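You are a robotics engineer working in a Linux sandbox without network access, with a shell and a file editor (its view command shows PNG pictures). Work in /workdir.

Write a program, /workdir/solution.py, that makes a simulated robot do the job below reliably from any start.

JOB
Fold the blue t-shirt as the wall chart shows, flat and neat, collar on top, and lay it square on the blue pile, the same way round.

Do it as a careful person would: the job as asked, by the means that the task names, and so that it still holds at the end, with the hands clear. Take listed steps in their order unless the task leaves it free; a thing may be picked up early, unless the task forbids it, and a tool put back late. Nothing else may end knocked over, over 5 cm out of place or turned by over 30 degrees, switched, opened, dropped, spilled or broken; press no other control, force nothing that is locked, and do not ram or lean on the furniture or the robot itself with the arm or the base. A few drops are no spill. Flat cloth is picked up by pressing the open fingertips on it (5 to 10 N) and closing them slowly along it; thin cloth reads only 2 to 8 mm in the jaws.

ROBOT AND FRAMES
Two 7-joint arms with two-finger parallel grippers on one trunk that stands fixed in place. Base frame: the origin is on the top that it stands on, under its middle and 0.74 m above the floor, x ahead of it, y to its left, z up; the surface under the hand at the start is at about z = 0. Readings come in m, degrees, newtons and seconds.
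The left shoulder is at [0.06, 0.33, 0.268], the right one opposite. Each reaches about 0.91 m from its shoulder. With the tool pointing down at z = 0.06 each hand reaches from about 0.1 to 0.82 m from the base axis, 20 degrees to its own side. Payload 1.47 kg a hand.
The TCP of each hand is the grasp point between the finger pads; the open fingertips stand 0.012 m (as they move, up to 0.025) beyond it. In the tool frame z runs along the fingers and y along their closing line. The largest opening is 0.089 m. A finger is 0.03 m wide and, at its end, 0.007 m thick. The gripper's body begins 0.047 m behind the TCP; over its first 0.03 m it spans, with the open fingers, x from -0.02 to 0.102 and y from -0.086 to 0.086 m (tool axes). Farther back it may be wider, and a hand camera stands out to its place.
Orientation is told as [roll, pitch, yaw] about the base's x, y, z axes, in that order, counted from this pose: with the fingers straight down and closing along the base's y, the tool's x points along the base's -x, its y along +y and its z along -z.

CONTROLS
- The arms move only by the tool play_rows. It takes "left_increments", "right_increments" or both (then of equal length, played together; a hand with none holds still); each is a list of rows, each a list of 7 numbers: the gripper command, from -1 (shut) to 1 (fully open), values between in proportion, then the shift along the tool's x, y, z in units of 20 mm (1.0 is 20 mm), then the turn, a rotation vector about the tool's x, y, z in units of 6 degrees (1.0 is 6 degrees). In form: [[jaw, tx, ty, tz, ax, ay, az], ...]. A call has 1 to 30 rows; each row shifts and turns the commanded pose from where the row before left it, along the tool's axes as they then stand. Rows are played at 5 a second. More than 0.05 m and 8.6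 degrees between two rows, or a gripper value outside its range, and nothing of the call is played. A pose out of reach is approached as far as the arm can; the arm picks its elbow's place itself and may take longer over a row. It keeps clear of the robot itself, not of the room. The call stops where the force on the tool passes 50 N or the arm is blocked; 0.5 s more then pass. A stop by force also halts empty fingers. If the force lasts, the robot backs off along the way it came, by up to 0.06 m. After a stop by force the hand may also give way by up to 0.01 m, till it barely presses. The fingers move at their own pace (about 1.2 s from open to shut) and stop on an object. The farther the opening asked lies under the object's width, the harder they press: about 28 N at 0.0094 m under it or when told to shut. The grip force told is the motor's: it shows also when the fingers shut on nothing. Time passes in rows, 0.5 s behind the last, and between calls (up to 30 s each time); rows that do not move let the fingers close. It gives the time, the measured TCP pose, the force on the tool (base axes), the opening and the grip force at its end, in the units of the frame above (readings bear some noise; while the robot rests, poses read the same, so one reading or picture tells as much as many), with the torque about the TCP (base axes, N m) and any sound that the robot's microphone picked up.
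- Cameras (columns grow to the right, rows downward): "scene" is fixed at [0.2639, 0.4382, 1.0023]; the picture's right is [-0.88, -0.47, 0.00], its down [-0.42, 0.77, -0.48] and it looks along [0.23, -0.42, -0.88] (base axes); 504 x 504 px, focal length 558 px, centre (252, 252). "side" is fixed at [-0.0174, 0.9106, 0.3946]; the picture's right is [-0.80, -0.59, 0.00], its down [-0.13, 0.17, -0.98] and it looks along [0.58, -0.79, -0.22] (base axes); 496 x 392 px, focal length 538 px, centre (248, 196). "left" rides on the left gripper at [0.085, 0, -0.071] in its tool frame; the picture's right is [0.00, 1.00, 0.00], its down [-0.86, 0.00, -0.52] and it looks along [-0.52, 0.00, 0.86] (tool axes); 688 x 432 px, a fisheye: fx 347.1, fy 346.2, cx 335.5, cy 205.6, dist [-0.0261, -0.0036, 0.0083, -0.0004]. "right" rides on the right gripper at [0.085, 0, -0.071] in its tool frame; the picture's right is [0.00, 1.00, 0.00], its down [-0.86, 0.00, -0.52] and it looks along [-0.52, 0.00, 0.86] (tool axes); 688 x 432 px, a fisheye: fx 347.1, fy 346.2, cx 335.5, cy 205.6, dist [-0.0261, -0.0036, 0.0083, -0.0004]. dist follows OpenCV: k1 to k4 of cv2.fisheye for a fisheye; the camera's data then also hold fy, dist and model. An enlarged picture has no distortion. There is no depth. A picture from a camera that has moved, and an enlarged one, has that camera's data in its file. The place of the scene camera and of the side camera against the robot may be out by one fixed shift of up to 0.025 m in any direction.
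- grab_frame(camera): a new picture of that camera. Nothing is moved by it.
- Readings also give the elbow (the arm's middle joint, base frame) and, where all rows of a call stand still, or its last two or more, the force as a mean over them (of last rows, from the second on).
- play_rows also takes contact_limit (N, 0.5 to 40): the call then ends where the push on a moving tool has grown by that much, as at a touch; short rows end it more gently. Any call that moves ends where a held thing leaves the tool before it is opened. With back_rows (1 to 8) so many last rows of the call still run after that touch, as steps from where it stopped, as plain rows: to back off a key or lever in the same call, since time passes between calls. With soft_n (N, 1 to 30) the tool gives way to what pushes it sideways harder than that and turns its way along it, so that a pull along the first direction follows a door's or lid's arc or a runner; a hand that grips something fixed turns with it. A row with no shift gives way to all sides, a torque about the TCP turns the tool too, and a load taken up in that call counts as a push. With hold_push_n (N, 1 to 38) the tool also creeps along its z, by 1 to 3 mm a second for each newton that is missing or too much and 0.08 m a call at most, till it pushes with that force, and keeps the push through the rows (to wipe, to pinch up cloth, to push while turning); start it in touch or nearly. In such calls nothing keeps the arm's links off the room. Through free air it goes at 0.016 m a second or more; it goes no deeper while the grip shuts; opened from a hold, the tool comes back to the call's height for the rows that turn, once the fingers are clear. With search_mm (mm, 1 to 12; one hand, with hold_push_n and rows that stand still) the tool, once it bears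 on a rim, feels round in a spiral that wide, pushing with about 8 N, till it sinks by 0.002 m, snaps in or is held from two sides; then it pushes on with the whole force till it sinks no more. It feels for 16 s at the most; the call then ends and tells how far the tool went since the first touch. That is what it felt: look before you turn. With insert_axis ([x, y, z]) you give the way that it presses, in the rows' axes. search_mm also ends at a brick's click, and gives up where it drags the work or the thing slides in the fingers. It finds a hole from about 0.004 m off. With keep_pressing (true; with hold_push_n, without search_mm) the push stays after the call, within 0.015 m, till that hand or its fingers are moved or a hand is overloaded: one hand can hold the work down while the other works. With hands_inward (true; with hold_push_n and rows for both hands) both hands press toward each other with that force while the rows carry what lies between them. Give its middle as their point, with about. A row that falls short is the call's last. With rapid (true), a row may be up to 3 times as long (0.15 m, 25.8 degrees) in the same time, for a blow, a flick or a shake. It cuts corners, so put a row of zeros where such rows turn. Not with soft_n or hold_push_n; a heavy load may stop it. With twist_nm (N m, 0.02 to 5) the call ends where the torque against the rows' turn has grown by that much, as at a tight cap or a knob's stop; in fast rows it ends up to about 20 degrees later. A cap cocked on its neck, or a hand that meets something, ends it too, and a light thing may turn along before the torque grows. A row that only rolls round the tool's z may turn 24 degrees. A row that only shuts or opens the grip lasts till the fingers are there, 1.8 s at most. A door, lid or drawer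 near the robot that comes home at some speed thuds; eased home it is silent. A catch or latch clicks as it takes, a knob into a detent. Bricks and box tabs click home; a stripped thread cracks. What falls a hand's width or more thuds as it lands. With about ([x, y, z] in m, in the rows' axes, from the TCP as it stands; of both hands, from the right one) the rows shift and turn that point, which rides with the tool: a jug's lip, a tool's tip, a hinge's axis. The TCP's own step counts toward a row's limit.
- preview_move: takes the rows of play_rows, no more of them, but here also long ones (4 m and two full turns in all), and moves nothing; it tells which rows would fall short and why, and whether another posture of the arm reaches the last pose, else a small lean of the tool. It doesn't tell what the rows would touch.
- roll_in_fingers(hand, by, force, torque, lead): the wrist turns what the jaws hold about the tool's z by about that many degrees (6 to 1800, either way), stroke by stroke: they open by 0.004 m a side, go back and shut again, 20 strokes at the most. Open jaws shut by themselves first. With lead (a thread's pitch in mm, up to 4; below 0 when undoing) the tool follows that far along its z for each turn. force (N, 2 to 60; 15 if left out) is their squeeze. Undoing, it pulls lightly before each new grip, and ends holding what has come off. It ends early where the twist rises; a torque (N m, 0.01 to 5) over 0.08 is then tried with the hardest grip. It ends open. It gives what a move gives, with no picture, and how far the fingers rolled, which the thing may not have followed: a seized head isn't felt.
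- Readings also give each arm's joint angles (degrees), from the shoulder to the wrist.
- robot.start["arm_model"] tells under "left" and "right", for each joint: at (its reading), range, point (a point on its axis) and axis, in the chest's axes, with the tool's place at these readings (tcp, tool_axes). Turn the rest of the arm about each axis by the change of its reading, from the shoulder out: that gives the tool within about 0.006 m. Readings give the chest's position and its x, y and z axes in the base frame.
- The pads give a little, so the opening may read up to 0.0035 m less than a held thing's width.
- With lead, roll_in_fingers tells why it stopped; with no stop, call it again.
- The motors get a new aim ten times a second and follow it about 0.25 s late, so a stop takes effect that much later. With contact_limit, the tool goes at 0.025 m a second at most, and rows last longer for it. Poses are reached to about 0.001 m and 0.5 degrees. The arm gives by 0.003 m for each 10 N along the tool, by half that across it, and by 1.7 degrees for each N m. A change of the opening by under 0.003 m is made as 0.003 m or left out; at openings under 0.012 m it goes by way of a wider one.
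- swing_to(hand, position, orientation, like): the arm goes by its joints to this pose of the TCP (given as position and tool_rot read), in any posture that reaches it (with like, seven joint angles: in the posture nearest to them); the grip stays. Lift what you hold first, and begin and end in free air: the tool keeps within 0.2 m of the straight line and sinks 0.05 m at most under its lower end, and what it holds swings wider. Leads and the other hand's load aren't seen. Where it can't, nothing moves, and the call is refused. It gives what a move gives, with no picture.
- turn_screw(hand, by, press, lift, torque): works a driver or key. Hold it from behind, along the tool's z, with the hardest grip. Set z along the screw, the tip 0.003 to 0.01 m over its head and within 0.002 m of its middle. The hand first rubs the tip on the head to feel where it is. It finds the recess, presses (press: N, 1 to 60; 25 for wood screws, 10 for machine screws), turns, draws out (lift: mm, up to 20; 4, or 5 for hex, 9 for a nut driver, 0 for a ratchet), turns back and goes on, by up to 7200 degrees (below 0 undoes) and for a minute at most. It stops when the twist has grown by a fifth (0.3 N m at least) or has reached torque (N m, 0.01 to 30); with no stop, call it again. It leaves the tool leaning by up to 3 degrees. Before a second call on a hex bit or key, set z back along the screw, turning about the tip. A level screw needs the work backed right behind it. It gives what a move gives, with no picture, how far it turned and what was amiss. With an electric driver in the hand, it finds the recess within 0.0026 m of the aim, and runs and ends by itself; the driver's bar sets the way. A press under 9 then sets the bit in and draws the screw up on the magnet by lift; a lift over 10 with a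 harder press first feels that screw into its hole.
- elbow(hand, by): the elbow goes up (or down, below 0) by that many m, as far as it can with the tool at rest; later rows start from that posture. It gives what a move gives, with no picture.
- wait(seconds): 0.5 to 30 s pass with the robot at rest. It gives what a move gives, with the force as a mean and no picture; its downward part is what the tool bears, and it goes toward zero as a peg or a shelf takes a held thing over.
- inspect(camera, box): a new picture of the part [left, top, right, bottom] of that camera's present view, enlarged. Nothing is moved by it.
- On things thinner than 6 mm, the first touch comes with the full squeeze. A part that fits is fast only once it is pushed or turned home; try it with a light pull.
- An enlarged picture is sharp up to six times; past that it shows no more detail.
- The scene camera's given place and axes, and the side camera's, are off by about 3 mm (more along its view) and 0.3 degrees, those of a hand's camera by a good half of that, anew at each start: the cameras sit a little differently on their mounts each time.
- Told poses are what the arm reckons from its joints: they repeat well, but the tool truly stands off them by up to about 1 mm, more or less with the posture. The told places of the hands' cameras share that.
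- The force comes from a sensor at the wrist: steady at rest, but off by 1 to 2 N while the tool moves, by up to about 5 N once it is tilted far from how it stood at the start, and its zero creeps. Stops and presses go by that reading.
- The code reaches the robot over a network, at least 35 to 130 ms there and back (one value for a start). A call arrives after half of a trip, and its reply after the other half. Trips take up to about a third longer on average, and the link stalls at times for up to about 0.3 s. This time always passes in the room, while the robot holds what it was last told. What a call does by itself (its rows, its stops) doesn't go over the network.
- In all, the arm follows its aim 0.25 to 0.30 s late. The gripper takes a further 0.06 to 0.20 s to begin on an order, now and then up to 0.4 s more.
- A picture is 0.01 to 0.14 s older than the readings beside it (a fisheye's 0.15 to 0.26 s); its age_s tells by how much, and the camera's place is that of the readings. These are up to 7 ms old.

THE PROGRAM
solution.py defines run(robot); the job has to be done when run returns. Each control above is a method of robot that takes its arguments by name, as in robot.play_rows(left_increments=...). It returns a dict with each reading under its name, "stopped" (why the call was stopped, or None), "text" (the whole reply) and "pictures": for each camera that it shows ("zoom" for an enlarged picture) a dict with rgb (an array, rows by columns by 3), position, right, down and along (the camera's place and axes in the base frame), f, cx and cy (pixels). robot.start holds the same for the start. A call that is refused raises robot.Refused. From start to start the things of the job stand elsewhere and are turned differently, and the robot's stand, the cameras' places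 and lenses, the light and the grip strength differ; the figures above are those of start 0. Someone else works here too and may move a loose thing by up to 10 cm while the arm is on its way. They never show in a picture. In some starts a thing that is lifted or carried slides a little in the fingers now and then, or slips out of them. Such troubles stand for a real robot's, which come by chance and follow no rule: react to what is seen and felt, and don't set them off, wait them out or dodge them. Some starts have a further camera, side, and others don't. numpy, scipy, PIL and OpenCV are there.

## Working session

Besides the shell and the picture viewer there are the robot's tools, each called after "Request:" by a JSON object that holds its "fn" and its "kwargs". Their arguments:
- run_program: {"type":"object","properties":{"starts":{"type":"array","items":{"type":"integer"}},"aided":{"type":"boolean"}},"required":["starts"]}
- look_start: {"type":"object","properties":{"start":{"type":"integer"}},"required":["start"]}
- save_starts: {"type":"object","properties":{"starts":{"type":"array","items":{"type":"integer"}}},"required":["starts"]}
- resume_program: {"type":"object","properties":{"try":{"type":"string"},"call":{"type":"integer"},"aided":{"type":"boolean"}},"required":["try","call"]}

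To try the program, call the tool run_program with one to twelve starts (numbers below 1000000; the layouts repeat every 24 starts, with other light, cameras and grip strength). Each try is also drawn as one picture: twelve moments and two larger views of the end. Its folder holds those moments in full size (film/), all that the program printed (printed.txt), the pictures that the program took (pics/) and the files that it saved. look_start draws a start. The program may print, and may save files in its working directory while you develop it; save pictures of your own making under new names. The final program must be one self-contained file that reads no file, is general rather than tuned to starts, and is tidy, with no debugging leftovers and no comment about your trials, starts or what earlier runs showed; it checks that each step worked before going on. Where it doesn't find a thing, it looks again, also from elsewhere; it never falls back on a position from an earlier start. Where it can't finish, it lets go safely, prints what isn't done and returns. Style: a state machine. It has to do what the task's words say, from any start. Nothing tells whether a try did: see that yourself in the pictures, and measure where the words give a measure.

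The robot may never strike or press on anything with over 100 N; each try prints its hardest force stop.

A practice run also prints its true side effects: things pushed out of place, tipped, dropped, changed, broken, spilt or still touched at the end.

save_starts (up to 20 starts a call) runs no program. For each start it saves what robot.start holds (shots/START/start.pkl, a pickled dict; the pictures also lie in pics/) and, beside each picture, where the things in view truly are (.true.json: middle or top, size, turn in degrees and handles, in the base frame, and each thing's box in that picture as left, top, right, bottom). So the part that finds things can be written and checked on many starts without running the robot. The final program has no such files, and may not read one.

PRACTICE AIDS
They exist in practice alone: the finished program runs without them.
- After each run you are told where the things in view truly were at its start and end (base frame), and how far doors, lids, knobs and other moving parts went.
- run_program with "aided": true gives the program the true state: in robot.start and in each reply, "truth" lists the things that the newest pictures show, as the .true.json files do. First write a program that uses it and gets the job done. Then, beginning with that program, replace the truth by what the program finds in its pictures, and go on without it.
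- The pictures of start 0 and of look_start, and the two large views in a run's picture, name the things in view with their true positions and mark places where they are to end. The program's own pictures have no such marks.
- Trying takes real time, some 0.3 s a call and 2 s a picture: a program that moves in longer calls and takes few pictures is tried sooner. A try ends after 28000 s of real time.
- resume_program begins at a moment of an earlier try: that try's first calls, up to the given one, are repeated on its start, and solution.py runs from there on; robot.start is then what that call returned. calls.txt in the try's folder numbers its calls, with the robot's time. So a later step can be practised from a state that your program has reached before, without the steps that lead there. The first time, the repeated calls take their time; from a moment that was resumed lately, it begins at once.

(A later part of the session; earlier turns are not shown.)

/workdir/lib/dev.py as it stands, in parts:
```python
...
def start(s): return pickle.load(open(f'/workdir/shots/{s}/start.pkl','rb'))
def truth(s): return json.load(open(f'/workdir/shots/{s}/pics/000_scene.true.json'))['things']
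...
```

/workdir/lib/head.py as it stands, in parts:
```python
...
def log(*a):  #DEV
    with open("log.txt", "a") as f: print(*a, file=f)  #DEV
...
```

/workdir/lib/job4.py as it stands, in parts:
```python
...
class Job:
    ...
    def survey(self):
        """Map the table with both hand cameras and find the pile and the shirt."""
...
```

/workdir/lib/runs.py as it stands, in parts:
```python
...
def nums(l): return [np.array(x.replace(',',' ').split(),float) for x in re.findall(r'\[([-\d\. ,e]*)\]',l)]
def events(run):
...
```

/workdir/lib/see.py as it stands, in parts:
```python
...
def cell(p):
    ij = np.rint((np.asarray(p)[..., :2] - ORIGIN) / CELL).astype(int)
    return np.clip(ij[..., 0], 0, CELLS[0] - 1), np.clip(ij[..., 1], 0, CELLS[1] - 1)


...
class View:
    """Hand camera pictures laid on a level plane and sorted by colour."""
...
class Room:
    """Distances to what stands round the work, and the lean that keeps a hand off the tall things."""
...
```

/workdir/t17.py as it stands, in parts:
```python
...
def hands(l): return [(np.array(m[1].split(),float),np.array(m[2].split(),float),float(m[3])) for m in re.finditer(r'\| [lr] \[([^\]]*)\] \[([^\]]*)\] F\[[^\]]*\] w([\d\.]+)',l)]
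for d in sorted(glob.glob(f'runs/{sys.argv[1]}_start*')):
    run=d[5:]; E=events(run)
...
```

View /workdir/v/a.png

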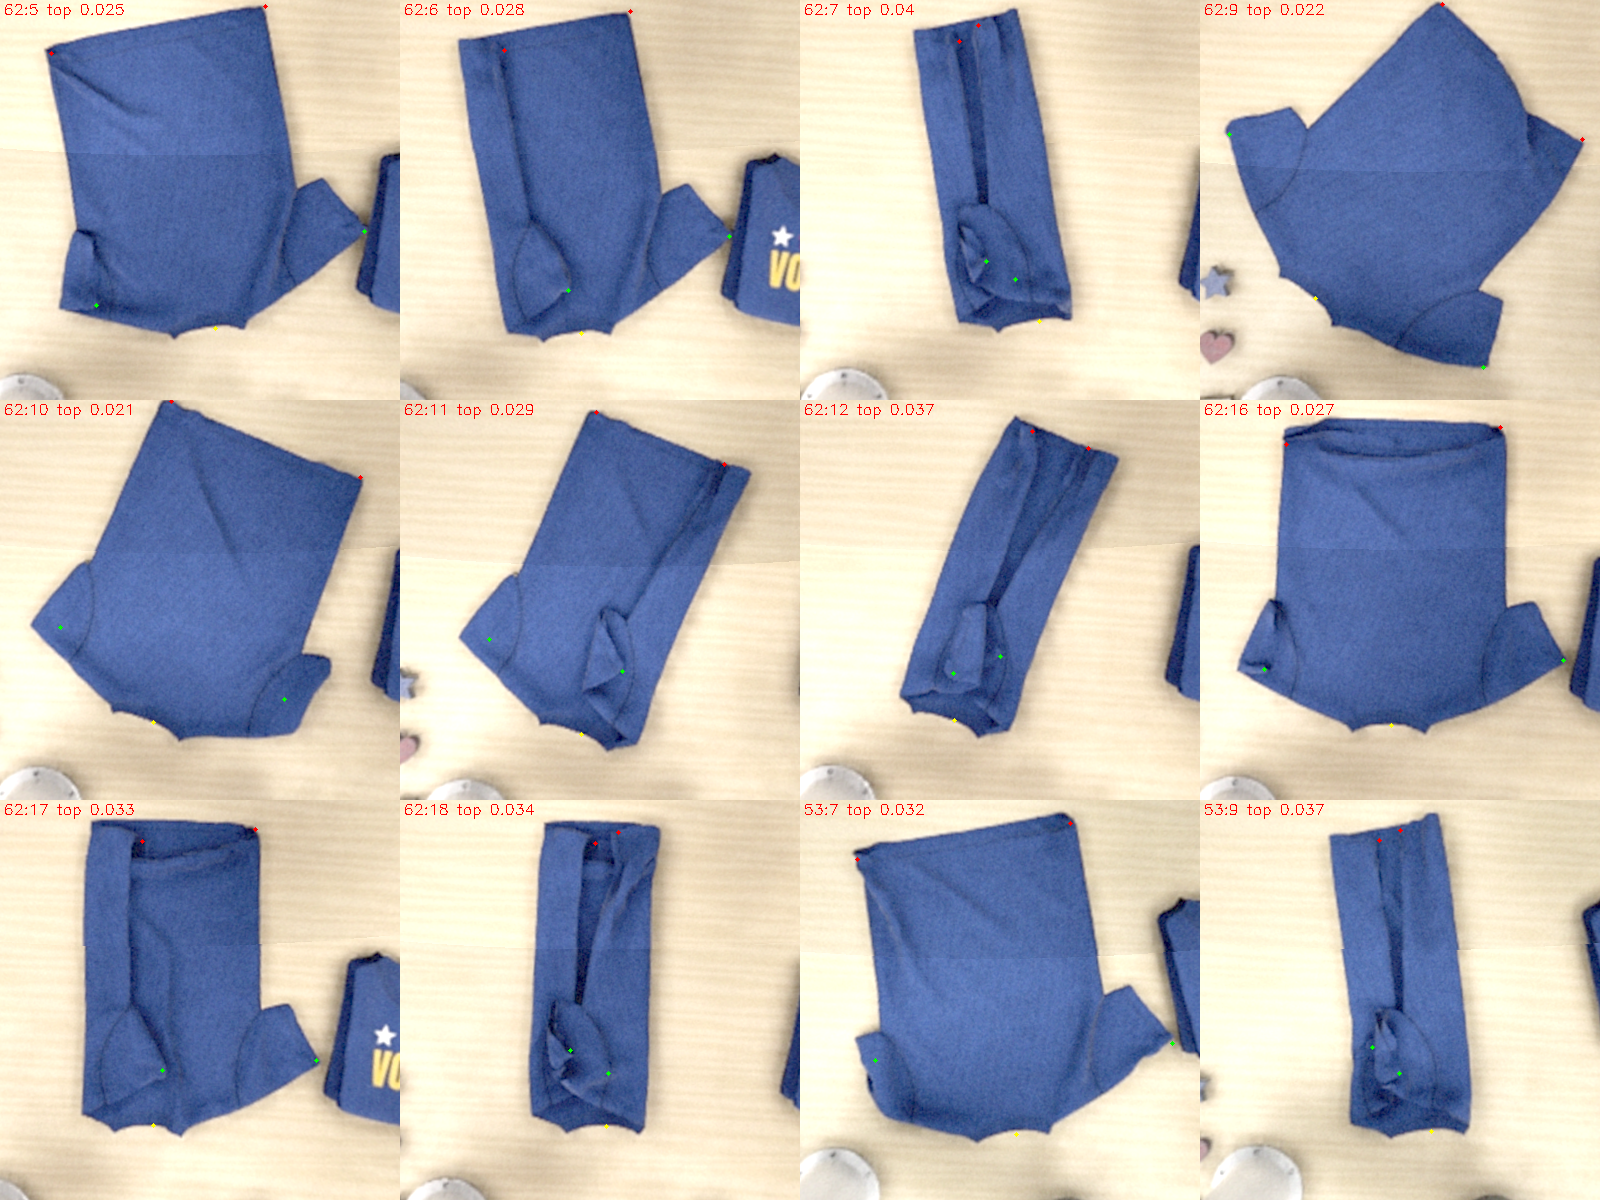

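```bash
cd /workdir; python3 - <<'EOF'
import glob,re
for s,want in ((53,(1,3)),(62,(1,3,5)),(56,(1,)),(50,(1,)),(57,(1,))):
    L=open(f'runs/018_start{s}/log.txt').read().split('\n')
    idx=[i for i,l in enumerate(L) if l.startswith('FOLD side')]
    for k in want:
        i=idx[k]; print(s,k,L[i][:150])
        for l in L[i+1:i+8]:
            if re.search('take|carry|let_go',l) and 'spin' not in l: print('    ',re.sub(' +',' ',l[l.index('|'):]).replace('0.','.').replace('[ ','[')[:150])
EOF
```

```text
53 1 FOLD side 1 0.016 [[-171.0, 0.0, 0.0], [-171.0, 0.0, 0.0]] [[9.0, 0.0, 0.0], [9.0, 0.0, 0.0]]
     | l [.567 -.007 .027] [-171 0 0] F[.0, -.3, -.6] w39.6 | r [.279 -.108 .026] [9 0 0] F[.2, .1, .2] w4.0
     | l [.566 -.007 .003] [-171 0 0] F[-.3, -.5, -.2] w39.6 | r [.278 -.109 .003] [10 0 0] F[.1, -.1, .8] w4.0
     | l [.565 .011 .002] [-171 0 0] F[.6, -1.9, 7.0] w2.3 | r [.276 -.089 .002] [9 0 0] F[.5, -2.1, 6.8] w4.0
     | l [.545 .114 .007] [-171 0 0] F[-.8, -.9, 2.7] w2.3 | r [.234 .145 .011] [10 0 0] F[.1, -1.5, 5.5] w4.0
     | l [.542 .128 .006] [-171 0 0] F[-.4, -.3, .5] w27.5 | r [.232 .159 .01 ] [10 0 0] F[.2, .0, 4.1] w28.1
     | l [.54 .14 .094] [-171 0 0] F[-.5, -.3, -.4] w27.5 | r [.23 .168 .097] [10 0 0] F[-.1, -.1, -.1] w28.1
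53 3 FOLD side -1 0.04 [[-3.0, 0.0, 0.0], [-3.0, 0.0, 0.0]] [[-3.0, 0.0, 0.0], [-3.0, 0.0, 0.0]]
     | l [.542 .227 .026] [-2 0 0] F[-.5, -.4, .2] w39.6 | r [.238 .299 .026] [-2 0 0] F[.2, .0, -.3] w39.6
     | l [.541 .227 .004] [-3 0 0] F[-.8, -.6, .3] w39.6 | r [.245 .299 .004] [-2 0 0] F[.1, -.2, .5] w4.0
     | l [.542 .207 .002] [-2 0 0] F[-.6, 1.3, 6.4] w2.9 | r [.244 .281 .002] [-2 0 0] F[.2, 1.9, 6.2] w4.3
     | l [.534 .102 .007] [-3 0 0] F[-.6, .4, 2.2] w2.3 | r [.233 .058 .008] [-2 0 0] F[.3, .7, 1.3] w4.3
     | l [.533 .088 .007] [-3 0 0] F[-.4, -.3, .5] w28.4 | r [.233 .044 .008] [-2 0 0] F[.0, -.2, .9] w28.1
     | l [.532 .078 .095] [-3 0 0] F[-.8, -.2, -.2] w28.4 | r [.232 .033 .097] [-2 0 0] F[-.1, .3, .0] w28.4
62 1 FOLD side 1 0.012 [[10.0, 0.0, 0.0], [10.0, 0.0, 0.0]] [[10.0, 0.0, 0.0], [10.0, 0.0, 0.0]]
     | l [.617 -.003 .025] [11 0 0] F[-.4, -.5, .2] w4.5 | r [.34 -.11 .026] [10 0 0] F[.1, .0, .1] w39.9
     | l [.615 -.004 .003] [10 0 0] F[-.4, -.5, .8] w4.5 | r [.34 -.109 .003] [11 0 0] F[-.2, .1, .7] w39.9
     | l [.613 .014 .002] [10 0 0] F[-.1, -1.9, 5.9] w5.1 | r [.338 -.088 .002] [11 0 0] F[-.8, -1.5, 6.9] w4.8
     | l [.592 .117 .008] [10 0 0] F[-.7, -1.5, 2.7] w2.7 | r [.293 .145 .01 ] [10 0 0] F[.6, -1.4, 3.5] w4.8
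     | l [.589 .131 .007] [10 0 0] F[-.5, -.3, 1.0] w27.9 | r [.29 .16 .011] [10 0 0] F[.2, .0, 2.8] w27.9
     | l [.587 .141 .096] [10 0 0] F[-.1, -.4, .3] w27.9 | r [.288 .169 .098] [10 0 0] F[-.2, -.2, .1] w27.9
62 3 FOLD side -1 0.004 [[-22.0, 0.0, 0.0], [-22.0, 0.0, 0.0]] [[-22.0, 35.0, -14.0], [-22.0, 0.0, 0.0]]
     | l [.33 .326 .026] [-22 0 0] F[-.3, -.7, .1] w39.9 | r [.615 .171 .033] [-22 35 -14] F[-.1, -.2, -.2] w4.5
     | l [.329 .324 .004] [-22 0 0] F[-.2, -.3, 1.6] w39.9 | r [.618 .172 .012] [-22 35 -14] F[-.1, -.2, .2] w4.5
     | l [.323 .306 .004] [-22 0 0] F[.4, .4, 5.2] w4.8 | r [.616 .153 .011] [-22 35 -14] F[-.4, .8, 6.6] w2.1
     | l [.254 .144 .01 ] [-22 0 0] F[-.5, .9, 4.2] w4.8 | r [.573 .062 .009] [-22 0 0] F[-.3, -.1, 2.5] w2.1
     | l [.249 .13 .01 ] [-22 0 0] F[-.6, -1.1, 2.8] w27.6 | r [.568 .048 .007] [-22 0 0] F[-.8, -.7, 3.0] w27.9
     | l [.244 .121 .098] [-22 0 0] F[-.4, -.6, -.2] w27.6 | r [.563 .039 .095] [-22 0 0] F[-.3, -.1, -.3] w27.9
62 5 FOLD side 1 0.014 [[-0.0, 0.0, 0.0], [-0.0, 0.0, 0.0]] [[-0.0, 0.0, 0.0], [-0.0, 0.0, 0.0]]
     | l [.289 -.097 .024] [0 0 1] F[-.2, -.2, -.4] w39.6 | r [.582 -.042 .026] [0 0 0] F[-.1, .2, -.2] w4.5
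     | l [.29 -.099 .003] [-1 0 0] F[-.7, .4, .4] w39.6 | r [.582 -.042 .003] [-1 0 0] F[.6, -.6, .0] w4.5
     | l [.292 -.082 .003] [-1 0 -1] F[-.3, -2.5, 5.6] w3.9 | r [.585 -.022 .002] [-1 0 0] F[-1.0, -1.8, 7.6] w2.7
     | l [.292 .166 .01 ] [-1 0 0] F[-.3, -1.6, 4.1] w3.9 | r [.581 .078 .007] [0 0 0] F[-.4, -.2, 2.3] w2.7
     | l [.291 .181 .01 ] [-1 0 1] F[-.3, .0, 2.8] w27.6 | r [.58 .092 .006] [0 0 0] F[-.5, .8, 1.5] w27.6
     | l [.29 .192 .097] [-1 0 1] F[-.1, -.3, .0] w27.9 | r [.58 .103 .095] [0 0 0] F[-.1, .1, -.2] w27.6
56 1 FOLD side -1 -0.012 [[-69.0, 0.0, 0.0], [-69.0, 0.0, 0.0]] [[111.0, -6.0, 17.0], [111.0, 0.0, 0.0]]
     | l [.602 .417 .027] [-69 0 0] F[.6, -.6, .1] w39.9 | r [.632 .097 .03 ] [111 -6 17] F[.4, -.6, .6] w39.9
     | l [.602 .411 .003] [-69 0 0] F[.4, .2, .5] w39.9 | r [.629 .101 .005] [111 -7 17] F[-.2, -.3, .2] w39.9
     | l [.586 .405 .002] [-69 0 0] F[1.9, .3, 5.3] w2.3 | r [.612 .096 .005] [111 -6 17] F[.0, -.8, 7.2] w2.3
     | l [.32 .305 .01 ] [-69 0 0] F[1.0, .0, 1.4] w2.3 | r [.504 .051 .009] [111 0 0] F[.8, -.6, 2.9] w2.1
     | l [.307 .3 .009] [-69 0 0] F[.9, .1, .5] w27.9 | r [.49 .046 .007] [111 0 0] F[-.2, -.5, .7] w27.9
     | l [.296 .296 .099] [-69 0 0] F[.5, -.3, -.2] w28.3 | r [.48 .042 .095] [111 0 0] F[-.3, -.8, -.4] w27.9
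50 1 FOLD side -1 -0.034 [[31.0, 28.0, 17.0], [31.0, 0.0, 0.0]] [[211.0, 12.0, 7.0], [211.0, 2.0, 2.0]]
     | l [.059 .191 .034] [31 28 17] F[-.5, .9, -1.3] w4.0 | r [.356 .335 .027] [211 12 7] F[.0, .1, -.5] w4.4
     | l [.059 .191 .011] [31 28 16] F[-.7, .8, -.8] w4.0 | r [.354 .338 .007] [211 12 8] F[.1, .2, .2] w4.4
     | l [.07 .174 .01 ] [31 28 17] F[-1.8, 3.1, 9.0] w4.0 | r [.366 .324 .005] [211 12 8] F[-.5, 1.6, 6.5] w2.4
     | l [.16 .027 .01 ] [31 0 0] F[-1.2, 1.7, 3.9] w3.6 | r [.416 .231 .008] [211 2 2] F[-.3, .9, 2.3] w2.4
     | l [.167 .015 .01 ] [31 0 0] F[-.1, -.3, 1.2] w27.6 | r [.424 .218 .007] [211 2 1] F[.0, -.1, .3] w28.4
     | l [.172 .006 .098] [31 0 0] F[-.3, .2, -.8] w27.6 | r [.427 .207 .095] [211 2 1] F[-.2, .2, -.4] w28.4
57 1 FOLD side 1 0.01 [[10.0, 0.0, 0.0], [10.0, 0.0, 0.0]] [[10.0, 0.0, 0.0], [10.0, 0.0, 0.0]]
     | l [.601 -.025 .026] [10 0 0] F[-.2, -.1, -.4] w39.6 | r [.293 -.122 .025] [9 0 0] F[.2, -.3, -.1] w4.1
     | l [.601 -.025 .004] [9 0 0] F[.0, -.1, .2] w4.1 | r [.293 -.122 .003] [10 0 0] F[.5, -.4, .1] w4.1
     | l [.598 -.008 .002] [10 0 0] F[.1, -1.6, 5.9] w4.3 | r [.292 -.101 .002] [10 0 0] F[-.2, -1.0, 8.1] w3.6
     | l [.576 .11 .007] [10 -1 0] F[-.1, -.7, 1.1] w2.4 | r [.25 .127 .01 ] [10 0 0] F[.5, -1.6, 3.1] w3.6
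     | l [.574 .125 .007] [10 -1 0] F[-.2, .0, .1] w27.6 | r [.247 .141 .009] [10 0 0] F[.6, -.3, 3.3] w27.6
     | l [.572 .135 .095] [10 0 0] F[.2, .2, .4] w27.6 | r [.246 .15 .097] [10 0 0] F[.3, -.2, -.2] w27.6
```

```bash
cd /workdir; cat > t24.py <<'EOF'
from lib.runs import *
import sys
def name(T,p):
    pts=np.vstack([T[0][:,:2],T[1][None,:2]]); d=np.linalg.norm(pts-p,axis=1); k=d.argmin()
    return 'HHSSN'[k]+'abab '[k].strip()+f'{d[k]*100:.0f}'
for d in sorted(glob.glob(f'runs/{sys.argv[1]}_start*')):
    run=d.split('/')[1]; E=events(run); out=[]
    for i,e in enumerate(E):
        if not e['T']: continue
        sc=''; act=None
        for l in e['lines']:
            w=l.split()
            if w[0]=='JUDGE': sc=('s'+w[-1][1:4] if w[1]=='unknown' else w[1][1:4])
            if w[0]=='STRING': act='str '+name(e['T'],nums(l)[0])
            if w[0]=='RELAY': n=nums(l); act=w[1]+' '+name(e['T'],n[0])+','+name(e['T'],n[1])
            if w[0]=='FOLD': act='F'
        if act: out.append(f'({sc}){act}' if act!='F' else f'({sc})F')
    print(run[9:],' '.join(out).replace('()F ',''))
EOF
python3 t24.py 018
```

```text
48 (s.23)str Sb6 (s.44)spread N2,Hb8 (s.43)str Hb15 (s.44)spread N7,Hb10 (.29)hem Hb13,Ha13 (.31)berth Hb13,Sb1 (.33)side Hb13,Ha11 (.33)top Hb11,Sa2 (.35)str Ha13 (s.47)spread N1,Ha10 (.28)hem Ha12,Hb12 (.31)side N10,Hb12 (.33)berth Hb13,Ha11 (.38)berth Hb13,Ha11 (.4)top N11,Sb8 (.39)hem Ha12,Hb12 (.36)side N12,Hb11 (.47)side Sb8,Ha11 (.48)berth Ha12,Hb12
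49 (s.23)str N5 (s.45)spread N9,Ha2 (s.45)str Hb1 (s.45)spread N5,Hb2 (.32)side Ha2,Sb2 (.86)F ()F
50 (s.23)str N4 (s.30)str N7 (s.38)str Ha0 (s.39)spread N3,Hb2 (s.39)str Sa1 (s.49)spread Sa2,Ha2 (.48)top Sb2,Sa2 (.6)berth Hb3,Ha2 (.73)hem Hb2,Ha2 (.77)side Ha3,Sb2 (.76)top Sb6,Sa3 (.55)berth Ha2,Hb2 (.81)F ()F
51 (s.23)str Sb6 (s.23)str N6 (s.29)str Hb1 (.28)side Ha4,Sb2 (.42)top Sa2,Sb2 (.59)berth Hb2,Ha2 (.84)hem Hb2,Ha2 (.89)berth Ha2,Hb2 (.66)berth Ha3,Hb3 (.63)berth Ha3,Hb3 (.7)berth Ha2,Hb2 (.73)berth Ha3,Hb2 (.76)berth Ha3,Hb2 (.76)berth Ha2,Hb2 (.74)berth Ha3,Hb2 (.75)berth Ha3,Hb2 (.75)F ()F
52 (s.23)str N1 (s.32)str Ha3 (s.43)spread N6,Ha8 (.25)top Ha6,N7 (.25)side Hb9,Sa2 (.31)top Sb2,Sa2 (.44)berth Ha1,Hb3 (.59)side Hb2,Sa2 (.86)str Sb8 (s.43)str Sa1 (s.48)spread Ha1,Sa1 (.49)top Sa1,Sb2 (s.50)str Sa1 (s.48)spread Sb2,Sa2 (.59)hem Hb3,Ha3 (.72)top Sa2,Sb2 (.59)berth Ha3,Hb2 (.69)F
53 (s.23)str Sb5 (s.43)str Sa7 (s.45)spread Ha2,Sa5 (s.44)str Hb1 (s.49)spread Sb1,Hb1 (.39)top Sa3,Sb2 (.58)berth Ha3,Hb3 (.81)F (.27)side N5,Hb4 (.51)side Sb2,Ha3 (.8)F ()F
54 (s.23)str N9 (s.32)str Sa1 (s.50)spread Ha2,Sa2 (.41)top Sa2,Sb3 (.55)hem Hb3,Ha3 (.84)top Sa2,Sb2 (.6)side Sa2,Hb3 (.83)berth Ha3,Hb1 (.58)berth Ha2,Hb1 (.52)top Sb3,Sa6 (.51)side Sa1,Hb3 (.88)side Sb2,Ha2 (.37)top Sb2,Sa2 (.55)berth Ha3,Hb3 (.71)F (.43)top Sb1,Sa6 (.31)side Sb1,Ha3 (.47)side Sa2,Hb3 (.81)berth Ha3,Hb2 (.7)berth Ha2,Hb2
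55 (s.23)str Sb5 (s.40)str Sa10 (s.42)spread Ha2,Sa9 (.3)top Sa7,Sb3 (.39)berth Hb2,Ha2 (.56)hem Hb2,Ha1 (.59)side Ha2,Sb3 (.57)top Sa2,Sb2 (.59)berth Ha3,Hb3 (.76)F ()F
56 (s.23)str Sb5 (s.36)str Sa1 (s.47)spread Sb2,Sa1 (.58)top Sa2,Sb3 (.56)hem Ha3,Hb3 (.85)berth Ha2,Hb3 (.93)F ()F
57 (s.24)str N1 (s.45)spread Ha5,N1 (.49)side Sa1,Hb3 (.86)berth Ha3,Hb2 (.88)berth Ha3,Hb2 (.69)F ()F
60 (s.23)str N1 (s.45)spread Hb1,N2 (.29)side Sb1,Ha3 (.33)side Sb2,Ha7 (.32)berth Hb7,Ha6 (.34)top Sa3,Sb2 (.29)str Hb3 (s.46)spread Sb2,Hb2 (.47)top Sa2,Sb3 (.63)berth Ha3,Hb3 (.83)F (.43)side Sa4,Hb3 (.44)berth Ha2,Hb2 (.39)berth Ha2,Hb3 (.41)str N2 (s.45)spread Hb1,N2 (.32)side Sb1,Ha3 (.35)side Sb3,Ha4 (.33)berth Ha5,Hb4 (.32)berth Ha6,Hb4
62 (s.23)str N9 (s.34)str Hb1 (.27)side Ha2,Sb3 (.55)top Sb2,Sa2 (.62)berth Ha3,Hb3 (.79)F (.27)side N4,Hb4 (.5)side Sb2,Ha3 (.83)berth Ha2,Hb3 (.78)F (.28)side N6,Hb3 (.6)side Sb2,Ha3 (.77)top Sb2,Sa2 (.62)berth Ha2,Hb2 (.84)F (.28)side Hb4,N4 (.49)side Ha1,Sb3
```

```bash
cd /workdir; S=0.3 N=320 C=5 python3 z.py 018 a 60:2 60:3 60:4 60:5 60:6 60:11 60:12 60:13 60:14 60:17 54:7 54:8 54:9 54:11 54:12 51:8 51:9 51:12 55:6 55:7
```

```text
(no output)
```

View /workdir/v/a.png

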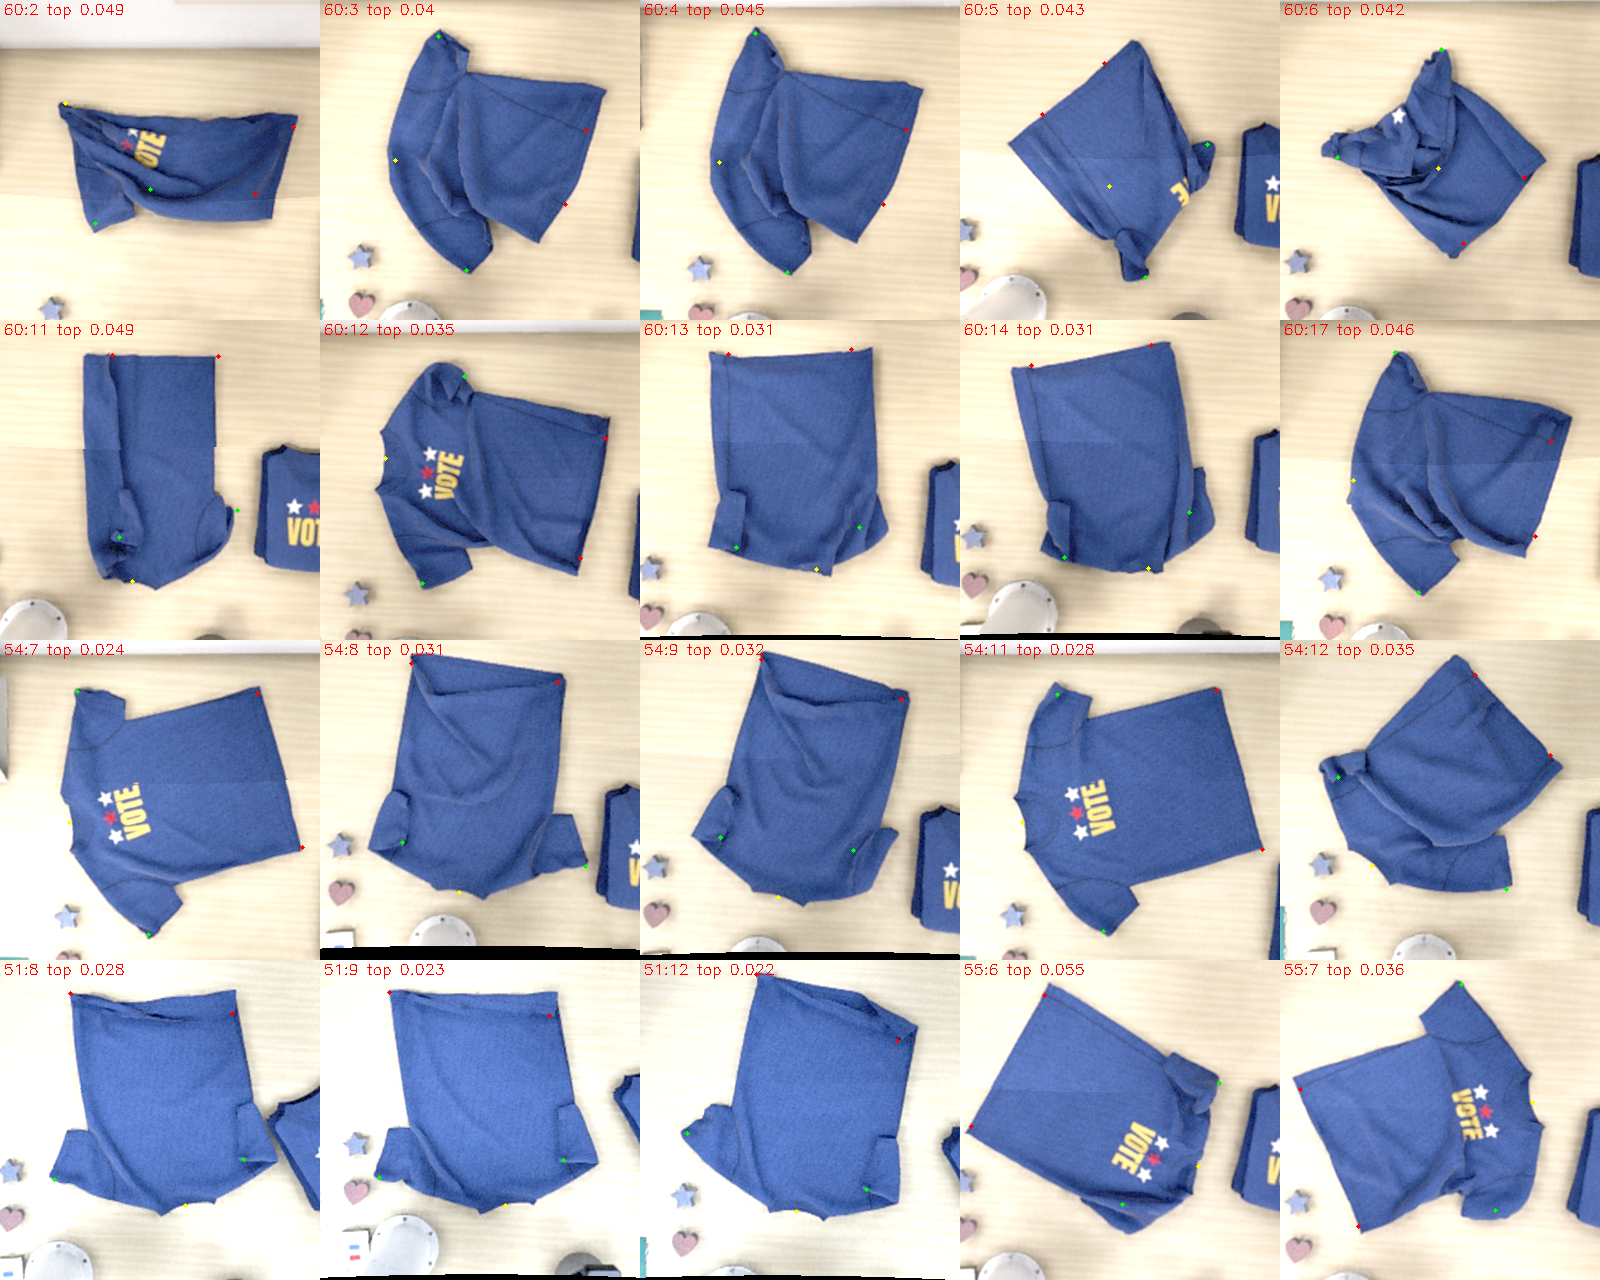

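```bash
cd /workdir; python3 - <<'EOF'
import glob,re
def sh(l): return re.sub(r'(?<![\d])0\.','.',re.sub(' +',' ',l)).replace('[ ','[')
for s in (49,50,53,48,52,57):
    L=open(f'runs/018_start{s}/log.txt').read().split('\n')
    for i,l in enumerate(L):
        if l[:1]=='#' and re.search('force|block',l) or l.startswith('MISHAP'):
            if l[0]=='M': print(s,'  ',sh(l)[:100], '<<', sh([x for x in L[i-9:i] if x.startswith('   short')][-1:][0])[:110] if any(x.startswith('   short') for x in L[i-9:i]) else ''); continue
            print(s,sh(re.sub(r'\[\d+s t=[\d.]+\]','',l))[:250]); 
            if L[i+1].startswith('   short'): print('      ',sh(L[i+1])[:130])
EOF
cat runs/018_start50/printed.txt | tail -5 | cut -c1-400; grep -n "JUDGE 0.86" -A12 runs/018_start52/log.txt | cut -c1-200 | head -16
```

```text
49 #99 transfer/let_go stopped in row 1 (left hand): the arm was blocked (forearm on something outside); the comm | l [.309 .36 .013] [-150 -1 7] F[.1, .3, -.1] w24.1 | r [.04 .2 .009] [-60 0 0] F[-.3, .4, -.1] w23.5
        short .0884 [array([65., -58., -79., 166., -75., 68., -99.]), array([62., 33., 32., 113., -25., 42., 169.])]
49 #128 transfer/take stopped in row 15 (left hand): the arm was blocked; the commanded pose is now the measured | l [.3 .352 .095] [-138 -3 -2] F[.6, -.1, .8] w40.5 | r [.061 .173 .085] [222 0 -2] F[-.3, -1.2, -4.8] w39.4
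        short .0691 [array([51., -64., -59., 163., -50., 74., -103.]), array([102., 16., -13., 117., 4., 49., -135.])]
49    MISHAP ('left', array([.302, .356, .004, -136.227, -2.946, -2.822])) <<  short .0691 [array([51., -64., -59., 163., -50., 74., -103.]), array([102., 16., -13., 117., 4., 49., -135.])
49 #161 transfer/let_go stopped in row 1 (left hand): the arm was blocked; the commanded pose is now the measured | l [.426 .19 .009] [-137 0 0] F[.9, .0, .4] w27.5 | r [.263 -.075 .008] [43 0 0] F[.3, .1, .6] w27.5
50    MISHAP ('left', array([.326, .139, .005, 68.584, . , . ])) <<  short .0496 [array([-44., -43., 64., 168., 52., 50., 68.])]
50 #216 transfer/take stopped in row 8 (left hand): the arm was blocked; the commanded pose is now the measured | l [.267 .316 .006] [-135 -10 -11] F[-.5, .0, .3] w2.0 | r [.07 .126 .004] [44 -1 -1] F[-.2, -.2, 1.8] w4.8
50 #263 take/spin stopped in row 5 (left hand): the arm was blocked (forearm on something outside); the comm | l [.27 .244 .377] [-54 0 1] F[-.6, .2, -.7] w88.8 | r [.299 -.238 .382] [-3 0 0] F[.1, .2, -.3] w88.8
50 #264 transfer/take stopped in row 3 (left hand): the arm was blocked (forearm on something outside); the comm | l [.295 .232 .342] [-65 0 2] F[-.6, .1, -.8] w39.6 | r [.288 -.214 .347] [1 0 0] F[-.1, .1, -.4] w40.0
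        short .4157 [array([79., -53., -29., 127., -24., 102., -9.]), array([2., -44., 14., 128., 10., 95., 12.])]
50    MISHAP ('left', array([.483, .129, .004, -147.148, . , . ])) <<  short .4157 [array([79., -53., -29., 127., -24., 102., -9.]), array([2., -44., 14., 128., 10., 95., 12.])]
50 #292 take/spin stopped in row 6 (left hand): the arm was blocked (forearm on something outside); the comm | l [.268 .241 .378] [-91 0 0] F[-.5, .0, -.7] w88.8 | r [.298 -.24 .38 ] [-10 0 0] F[.2, .0, -.3] w88.8
50 #293 transfer/take stopped in row 3 (left hand): the arm was blocked (forearm on something outside); the comm | l [.303 .228 .328] [-100 0 1] F[-.4, -.3, -.4] w40.0 | r [.277 -.199 .328] [-2 0 0] F[.2, -.2, -.2] w39.6
        short .3707 [array([82., -54., -32., 129., -26., 100., -43.]), array([2., -46., 17., 132., 12., 93., 17.])]
50    MISHAP ('left', array([.462, .16 , .004, -147.475, . , . ])) <<  short .3707 [array([82., -54., -32., 129., -26., 100., -43.]), array([2., -46., 17., 132., 12., 93., 17.])]
53 #109 transfer/let_go stopped in row 3 (left hand): the arm was blocked (arm near the other arm); the commanded | l [.46 .377 .039] [-150 0 0] F[-.2, .0, -.6] w23.9 | r [.081 .161 .04 ] [30 0 0] F[.3, -.6, .2] w23.9
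        short .0612 [array([16., 5., -23., 143., 4., 33., -159.]), array([46., 24., 42., 122., -24., 42., 75.])]
48    MISHAP ('left', array([.596, .478, .003, -63.535, . , . ])) <<  short .4266 [array([147., 92., -97., 166., 64., 93., -8.]), array([-52., -39., 112., 127., 51., 44., -73.])]
52    MISHAP ('left', array([.551, .49 , .003, -125.289, .267, .377])) <<  short .124 [array([12., -33., -8., 169., 4., 79., -4.]), array([29., 63., 40., 62., -60., 51., -92.])]
57    MISHAP ('left', array([.293, -.07 , .003, -1.166, . , . ])) <<  short .1053 [array([9., -2., 49., 132., 2., 49., 59.]), array([-3., 27., 34., 103., -17., 55., 40.])]
Not done: the shirt does not lie neatly folded on the pile after many attempts
166:JUDGE 0.86 [  0.195   0.358 -33.592] down True 0 parts [0.96 1.   0.95 1.  ] hems [-0.     0.155] [ 0.007 -0.147] sleeves [0.328 0.255] [ 0.286 -0.222]
167-   shortfall 0.056
168-STRING left [0.29  0.055] [  0.36   0.55 -90.  ] 0.041
169-#150 [2611s t=296.9] take/spin  | l [0.27 0.24 0.38] [104   0   0] F[0.0, -0.4, 0.3] w88.9 | r [ 0.299 -0.239  0.381] [0 0 0] F[0.3, -0.2, 0.1] w88.9
170-#151 [2616s t=299.5] transfer/take  | l [0.29  0.054 0.028] [77  0  0] F[-0.3, -0.5, 0.1] w40.3 | r [ 0.299 -0.239  0.381] [0 0 0] F[0.3, -0.5, 0.2] w88.9
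171-#152 [2622s t=300.5] transfer/take  | l [0.291 0.055 0.005] [77  0  0] F[-0.2, -0.3, 0.5] w40.3 | r [ 0.299 -0.239  0.381] [0 0 0] F[0.7, -0.1, -0.2] w88.9
172-#153 [2651s t=302.7] transfer/take  | l [0.311 0.05  0.002] [77  0  0] F[-1.9, 0.0, 7.1] w2.9 | r [ 0.299 -0.239  0.381] [0 0 0] F[0.6, -0.3, 0.0] w88.9
173-#154 [2732s t=307.1] transfer/carry  | l [0.36  0.021 0.519] [79  4 -4] F[0.0, -0.7, -0.3] w2.9 | r [ 0.299 -0.239  0.381] [0 0 0] F[0.4, -0.3, 0.1] w88.9
174-#155 [2820s t=311.9] transfer/carry  | l [0.357 0.549 0.011] [162   0   0] F[-0.3, -0.8, 0.5] w2.9 | r [ 0.299 -0.239  0.381] [0 0 0] F[0.7, -0.3, 0.2] w88.9
175-#156 [2837s t=313.1] transfer/let_go  | l [0.357 0.549 0.011] [162   0   0] F[-0.1, -0.5, 0.5] w23.8 | r [ 0.299 -0.239  0.381] [0 0 0] F[0.5, -0.3, 0.0] w88.9
176-#157 [2852s t=314.3] transfer/let_go  | l [0.357 0.549 0.096] [161   0   0] F[-0.3, -0.3, 0.3] w23.8 | r [ 0.299 -0.239  0.381] [0 0 0] F[0.5, -0.3, 0.0] w88.9
177-#158 [2859s t=317.1] pictures/rest  | l [0.27  0.239 0.379] [102   0   0] F[0.0, -0.3, 0.3] w88.9 | r [ 0.299 -0.239  0.381] [0 0 0] F[0.6, -0.3, 0.1] w88.9
178-#159 [2861s t=318.7] rest/spin  | l [0.272 0.239 0.38 ] [0 0 0] F[-0.1, -0.3, 0.6] w88.9 | r [ 0.299 -0.239  0.381] [0 0 0] F[0.5, -0.3, 0.2] w88.9
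```

```bash
cd /workdir; cat > t25.py <<'EOF'
from lib.dev import *
from scipy.spatial.transform import Rotation as Rot
S=start(2); M=S['arm_model']
def fk(hand,q):
    m=M[hand]; J=m['joints'] if isinstance(m,dict) and 'joints' in m else m
    R=np.eye(3); t=np.zeros(3); out=[]
    for j,a in zip(J,q):
        p=np.array(j['point']); out.append(R@p+t+[0,0,.268])
        r=Rot.from_rotvec(np.array(j['axis'])*(a-j['at']),degrees=True).as_matrix()
        t=R@(p-r@p)+t; R=R@r
    return np.array(out+[R@np.array(m['tcp'])+t+[0,0,.268]])
if __name__=='__main__':
    print([j['range'] for j in M['left']['joints']])
    for q in ([79,-53,-29,127,-24,102,-9],[15,-35,0,125,0,90,15],[65,-58,-79,166,-75,68,-99],[51,-64,-59,163,-50,74,-103]):
        print(q,np.round(fk('left',q)[[3,4,5,6,7]],2).tolist())
    for t in truth(2):
        if 'wall' in t['name'] and 'mailer' not in t['name']: print(t)
EOF
python3 t25.py 2>&1 | cut -c1-400; python3 - <<'EOF'
import cv2,numpy as np
a=cv2.imread('runs/018_start50/film.png'); print(a.shape)
import glob
ims=[cv2.imread(f) for f in sorted(glob.glob('runs/018_start50/pics/000_s*.png'))]
ims=[cv2.resize(i,None,fx=500/i.shape[0],fy=500/i.shape[0]) for i in ims]
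cv2.imwrite('v/a.png',np.hstack(ims))
EOF
```

```text
Traceback (most recent call last):
  File "/workdir/t25.py", line 13, in <module>
    print([j['range'] for j in M['left']['joints']])
                               ~~~~~~~~~^^^^^^^^^^
KeyError: 'joints'
(1000, 1280, 3)
```

View /workdir/v/a.png

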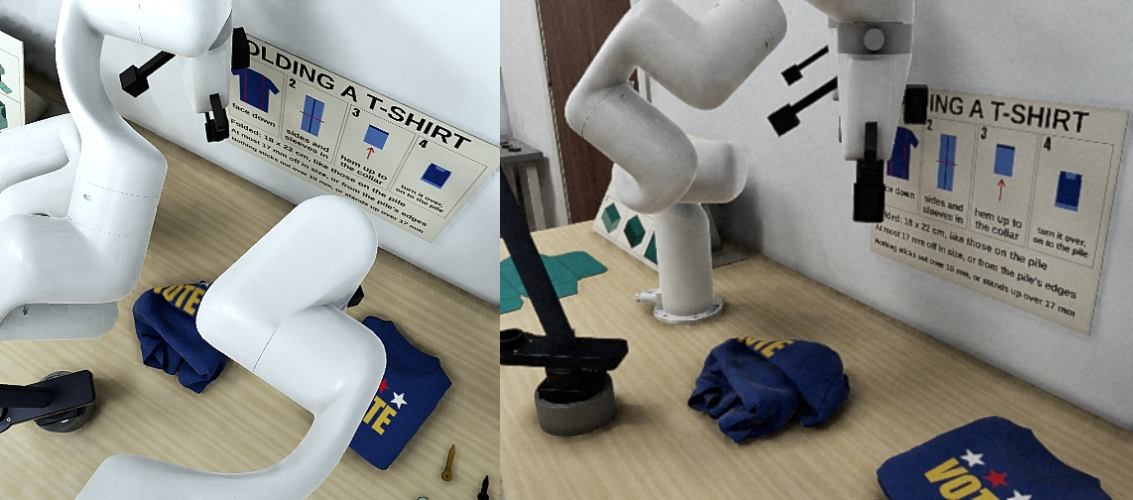

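```bash
cd /workdir; python3 - <<'EOF'
from lib.dev import *
M=start(2)['arm_model']; print(str(M['left'])[:900])
EOF
grep -n "^#25[5-9]\|^#26[0-9]\|POSTURE" runs/018_start50/log.txt | sed 's/  */ /g' | cut -c1-150
```

```text
{'at': [42.47, -35.7, -22.88, 123.65, -13.03, 89.88, -156.44], 'range': [[-175.0, 175.0], [-116.0, 118.0], [-175.0, 175.0], [-3.0, 181.0], [-175.0, 175.0], [-95.0, 178.0], [-175.0, 175.0]], 'point': [[0.06, 0.33, 0.0], [0.06, 0.33, 0.0], [-0.0661, 0.4455, 0.238], [-0.0234, 0.434, 0.2662], [0.2977, 0.313, 0.3409], [0.2977, 0.313, 0.3409], [0.3673, 0.2825, 0.2439]], 'axis': [[0.0, 0.0, -1.0], [0.6752, 0.7376, 0.0], [0.4305, -0.394, -0.8121], [0.3892, 0.8928, -0.2269], [-0.9165, 0.4001, 0.0023], [0.4001, 0.9165, -0.0015], [0.0008, 0.0013, 1.0]], 'slides': [False, False, False, False, False, False, False], 'tcp': [0.3672, 0.2823, 0.0941], 'tool_axes': [[-1.0, 0.0004, 0.0008], [0.0004, 1.0, -0.0013], [-0.0008, -0.0013, -1.0]]}
106:POSTURE right [-90.2, 55.2, 148.2, 118.7, -27.2, 110.2, 81.1]
211:POSTURE left [161.8, 50.8, -160.4, 123.7, 15.6, 104.5, -165.0]
213:POSTURE right [-123.5, 43.7, 160.1, 121.2, -13.5, 100.6, 174.7]
294:#255 [4218s t=504.1] rest/spin | l [0.271 0.239 0.38 ] [0 0 0] F[-0.1, 0.1, -0.9] w88.8 | r [ 0.299 -0.237 0.382] [0 0 0] F[-0.2, 0.0, -0.5] w88.8
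295:#256 [4220s t=505.9] look/pictures | l [0.27 0.099 0.432] [ 0 36 0] F[-0.5, 0.8, -1.4] w88.8 | r [ 0.299 -0.238 0.382] [0 0 0] F[-0.2, 0.0, -0.3] 
296:#258 [4224s t=507.6] look/pictures | l [0.211 0.1 0.454] [0 8 0] F[-0.5, 0.6, -0.9] w88.8 | r [ 0.299 -0.238 0.382] [0 0 0] F[0.0, 0.1, -0.3] w88.
297:#260 [4228s t=509.6] pictures/rest | l [0.27 0.241 0.38 ] [41 0 0] F[-0.3, 0.1, -0.6] w88.8 | r [ 0.299 -0.238 0.382] [0 0 0] F[0.0, 0.1, -0.3] w8
298:#261 [4230s t=510.6] rest/spin | l [0.27 0.241 0.38 ] [-1 0 0] F[-0.1, 0.4, -0.7] w88.8 | r [ 0.299 -0.238 0.382] [0 0 0] F[0.0, 0.1, -0.3] w88.8
303:#263 [4237s t=515.1] take/spin stopped in row 5 (left hand): the arm was blocked (forearm on something outside); the comm | l [0.27 0.244 0.377] [
304:#264 [4240s t=517.1] transfer/take stopped in row 3 (left hand): the arm was blocked (forearm on something outside); the comm | l [0.295 0.232 0.3
307:#265 [4242s t=518.4] recover/let_go | l [0.295 0.232 0.342] [-65 0 2] F[-0.6, 0.1, -0.7] w23.6 | r [ 0.288 -0.214 0.347] [1 0 0] F[-0.1, 0.1, -0.4
308:#266 [4244s t=519.7] recover/let_go | l [0.294 0.231 0.428] [-65 0 2] F[-0.7, 0.1, -0.7] w23.6 | r [ 0.288 -0.214 0.432] [1 0 0] F[0.0, 0.0, -0.2]
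310:#267 [4246s t=521.2] pictures/rest | l [0.27 0.239 0.38 ] [-63 0 0] F[-0.5, 0.1, -0.6] w88.4 | r [ 0.301 -0.24 0.38 ] [-5 0 0] F[0.0, 0.3, -0.1] w
311:#268 [4248s t=522.5] rest/spin | l [0.27 0.24 0.379] [0 0 0] F[-0.6, -0.1, -0.7] w88.4 | r [ 0.3 -0.24 0.379] [0 0 0] F[-0.1, 0.1, -0.2] w88.4
312:#269 [4250s t=524.3] look/pictures | l [0.269 0.098 0.433] [ 0 36 0] F[-0.8, 1.0, -1.7] w88.4 | r [ 0.3 -0.24 0.379] [0 0 0] F[-0.1, 0.1, -0.2] w8
```

```bash
cd /workdir; cat > t25.py <<'EOF'
from lib.dev import *
from scipy.spatial.transform import Rotation as Rot
S=start(2); M=S['arm_model']
def fk(hand,q):
    m=M[hand]; R=np.eye(3); t=np.zeros(3); out=[]; ax=[]
    for p,axis,at,a in zip(m['point'],m['axis'],m['at'],q):
        p=np.array(p); out.append(R@p+t+[0,0,.268]); ax.append(R@axis)
        r=Rot.from_rotvec(np.array(axis)*(a-at),degrees=True).as_matrix()
        t=R@(p-r@p)+t; R=R@r
    return np.array(out+[R@np.array(m['tcp'])+t+[0,0,.268]]),np.array(ax)
if __name__=='__main__':
    n=np.array([np.cos(np.radians(44)),np.sin(np.radians(44)),0])
    for q in ([79,-53,-29,127,-24,102,-9],[82,-54,-32,129,-26,100,-43],[15,-35,0,125,0,90,15],[65,-58,-79,166,-75,68,-99],[51,-64,-59,163,-50,74,-103]):
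        P,A=fk('left',q); print(q,np.round(P[[3,4,7]],2).tolist(),'wall',np.round(.55-P[[3,4,7]]@n,3),'axis4',np.round(A[3],2))
EOF
python3 t25.py 2>&1 | cut -c1-400; python3 - <<'EOF'
from lib.dev import *
for n in (1,2,16,11,8,0):
    sv=survey(n); v=View(sv[:2]); v2=View(sv[2:]); room=Room(v.bare|v2.bare, v.cloth|v2.cloth)
    print(n,[round(float(room.from_tall[cell(np.array(p))]),3) for p in [(.06,.33),(.0,.55),(.1,.55),(.27,.24),(.2,.4),(.3,-.24)]])
EOF
```

```text
[79, -53, -29, 127, -24, 102, -9] [[0.05, 0.54, 0.48], [0.25, 0.29, 0.62], [0.3, 0.23, 0.37]] wall [0.144 0.168 0.177] axis4 [ 0.8   0.45 -0.39]
[82, -54, -32, 129, -26, 100, -43] [[0.06, 0.54, 0.48], [0.26, 0.29, 0.6], [0.3, 0.22, 0.35]] wall [0.131 0.162 0.176] axis4 [ 0.8   0.43 -0.43]
[15, -35, 0, 125, 0, 90, 15] [[-0.06, 0.36, 0.54], [0.27, 0.27, 0.62], [0.34, 0.25, 0.37]] wall [0.342 0.166 0.126] axis4 [0.26 0.97 0.  ]
[65, -58, -79, 166, -75, 68, -99] [[0.0, 0.57, 0.43], [0.26, 0.38, 0.29], [0.31, 0.35, 0.04]] wall [0.15  0.095 0.084] axis4 [-0.05  0.55 -0.83]
[51, -64, -59, 163, -50, 74, -103] [[-0.06, 0.55, 0.42], [0.25, 0.4, 0.37], [0.3, 0.35, 0.12]] wall [0.211 0.089 0.089] axis4 [ 0.16  0.62 -0.77]
1 [0.234, 0.084, 0.017, 0.188, 0.119, 0.44]
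2 [0.242, 0.086, 0.018, 0.194, 0.125, 0.452]
16 [0.234, 0.084, 0.017, 0.189, 0.125, 0.444]
11 [0.283, 0.105, 0.056, 0.28, 0.187, 0.207]
8 [0.288, 0.104, 0.066, 0.41, 0.238, 0.264]
0 [0.264, 0.09, 0.038, 0.38, 0.206, 0.257]
```

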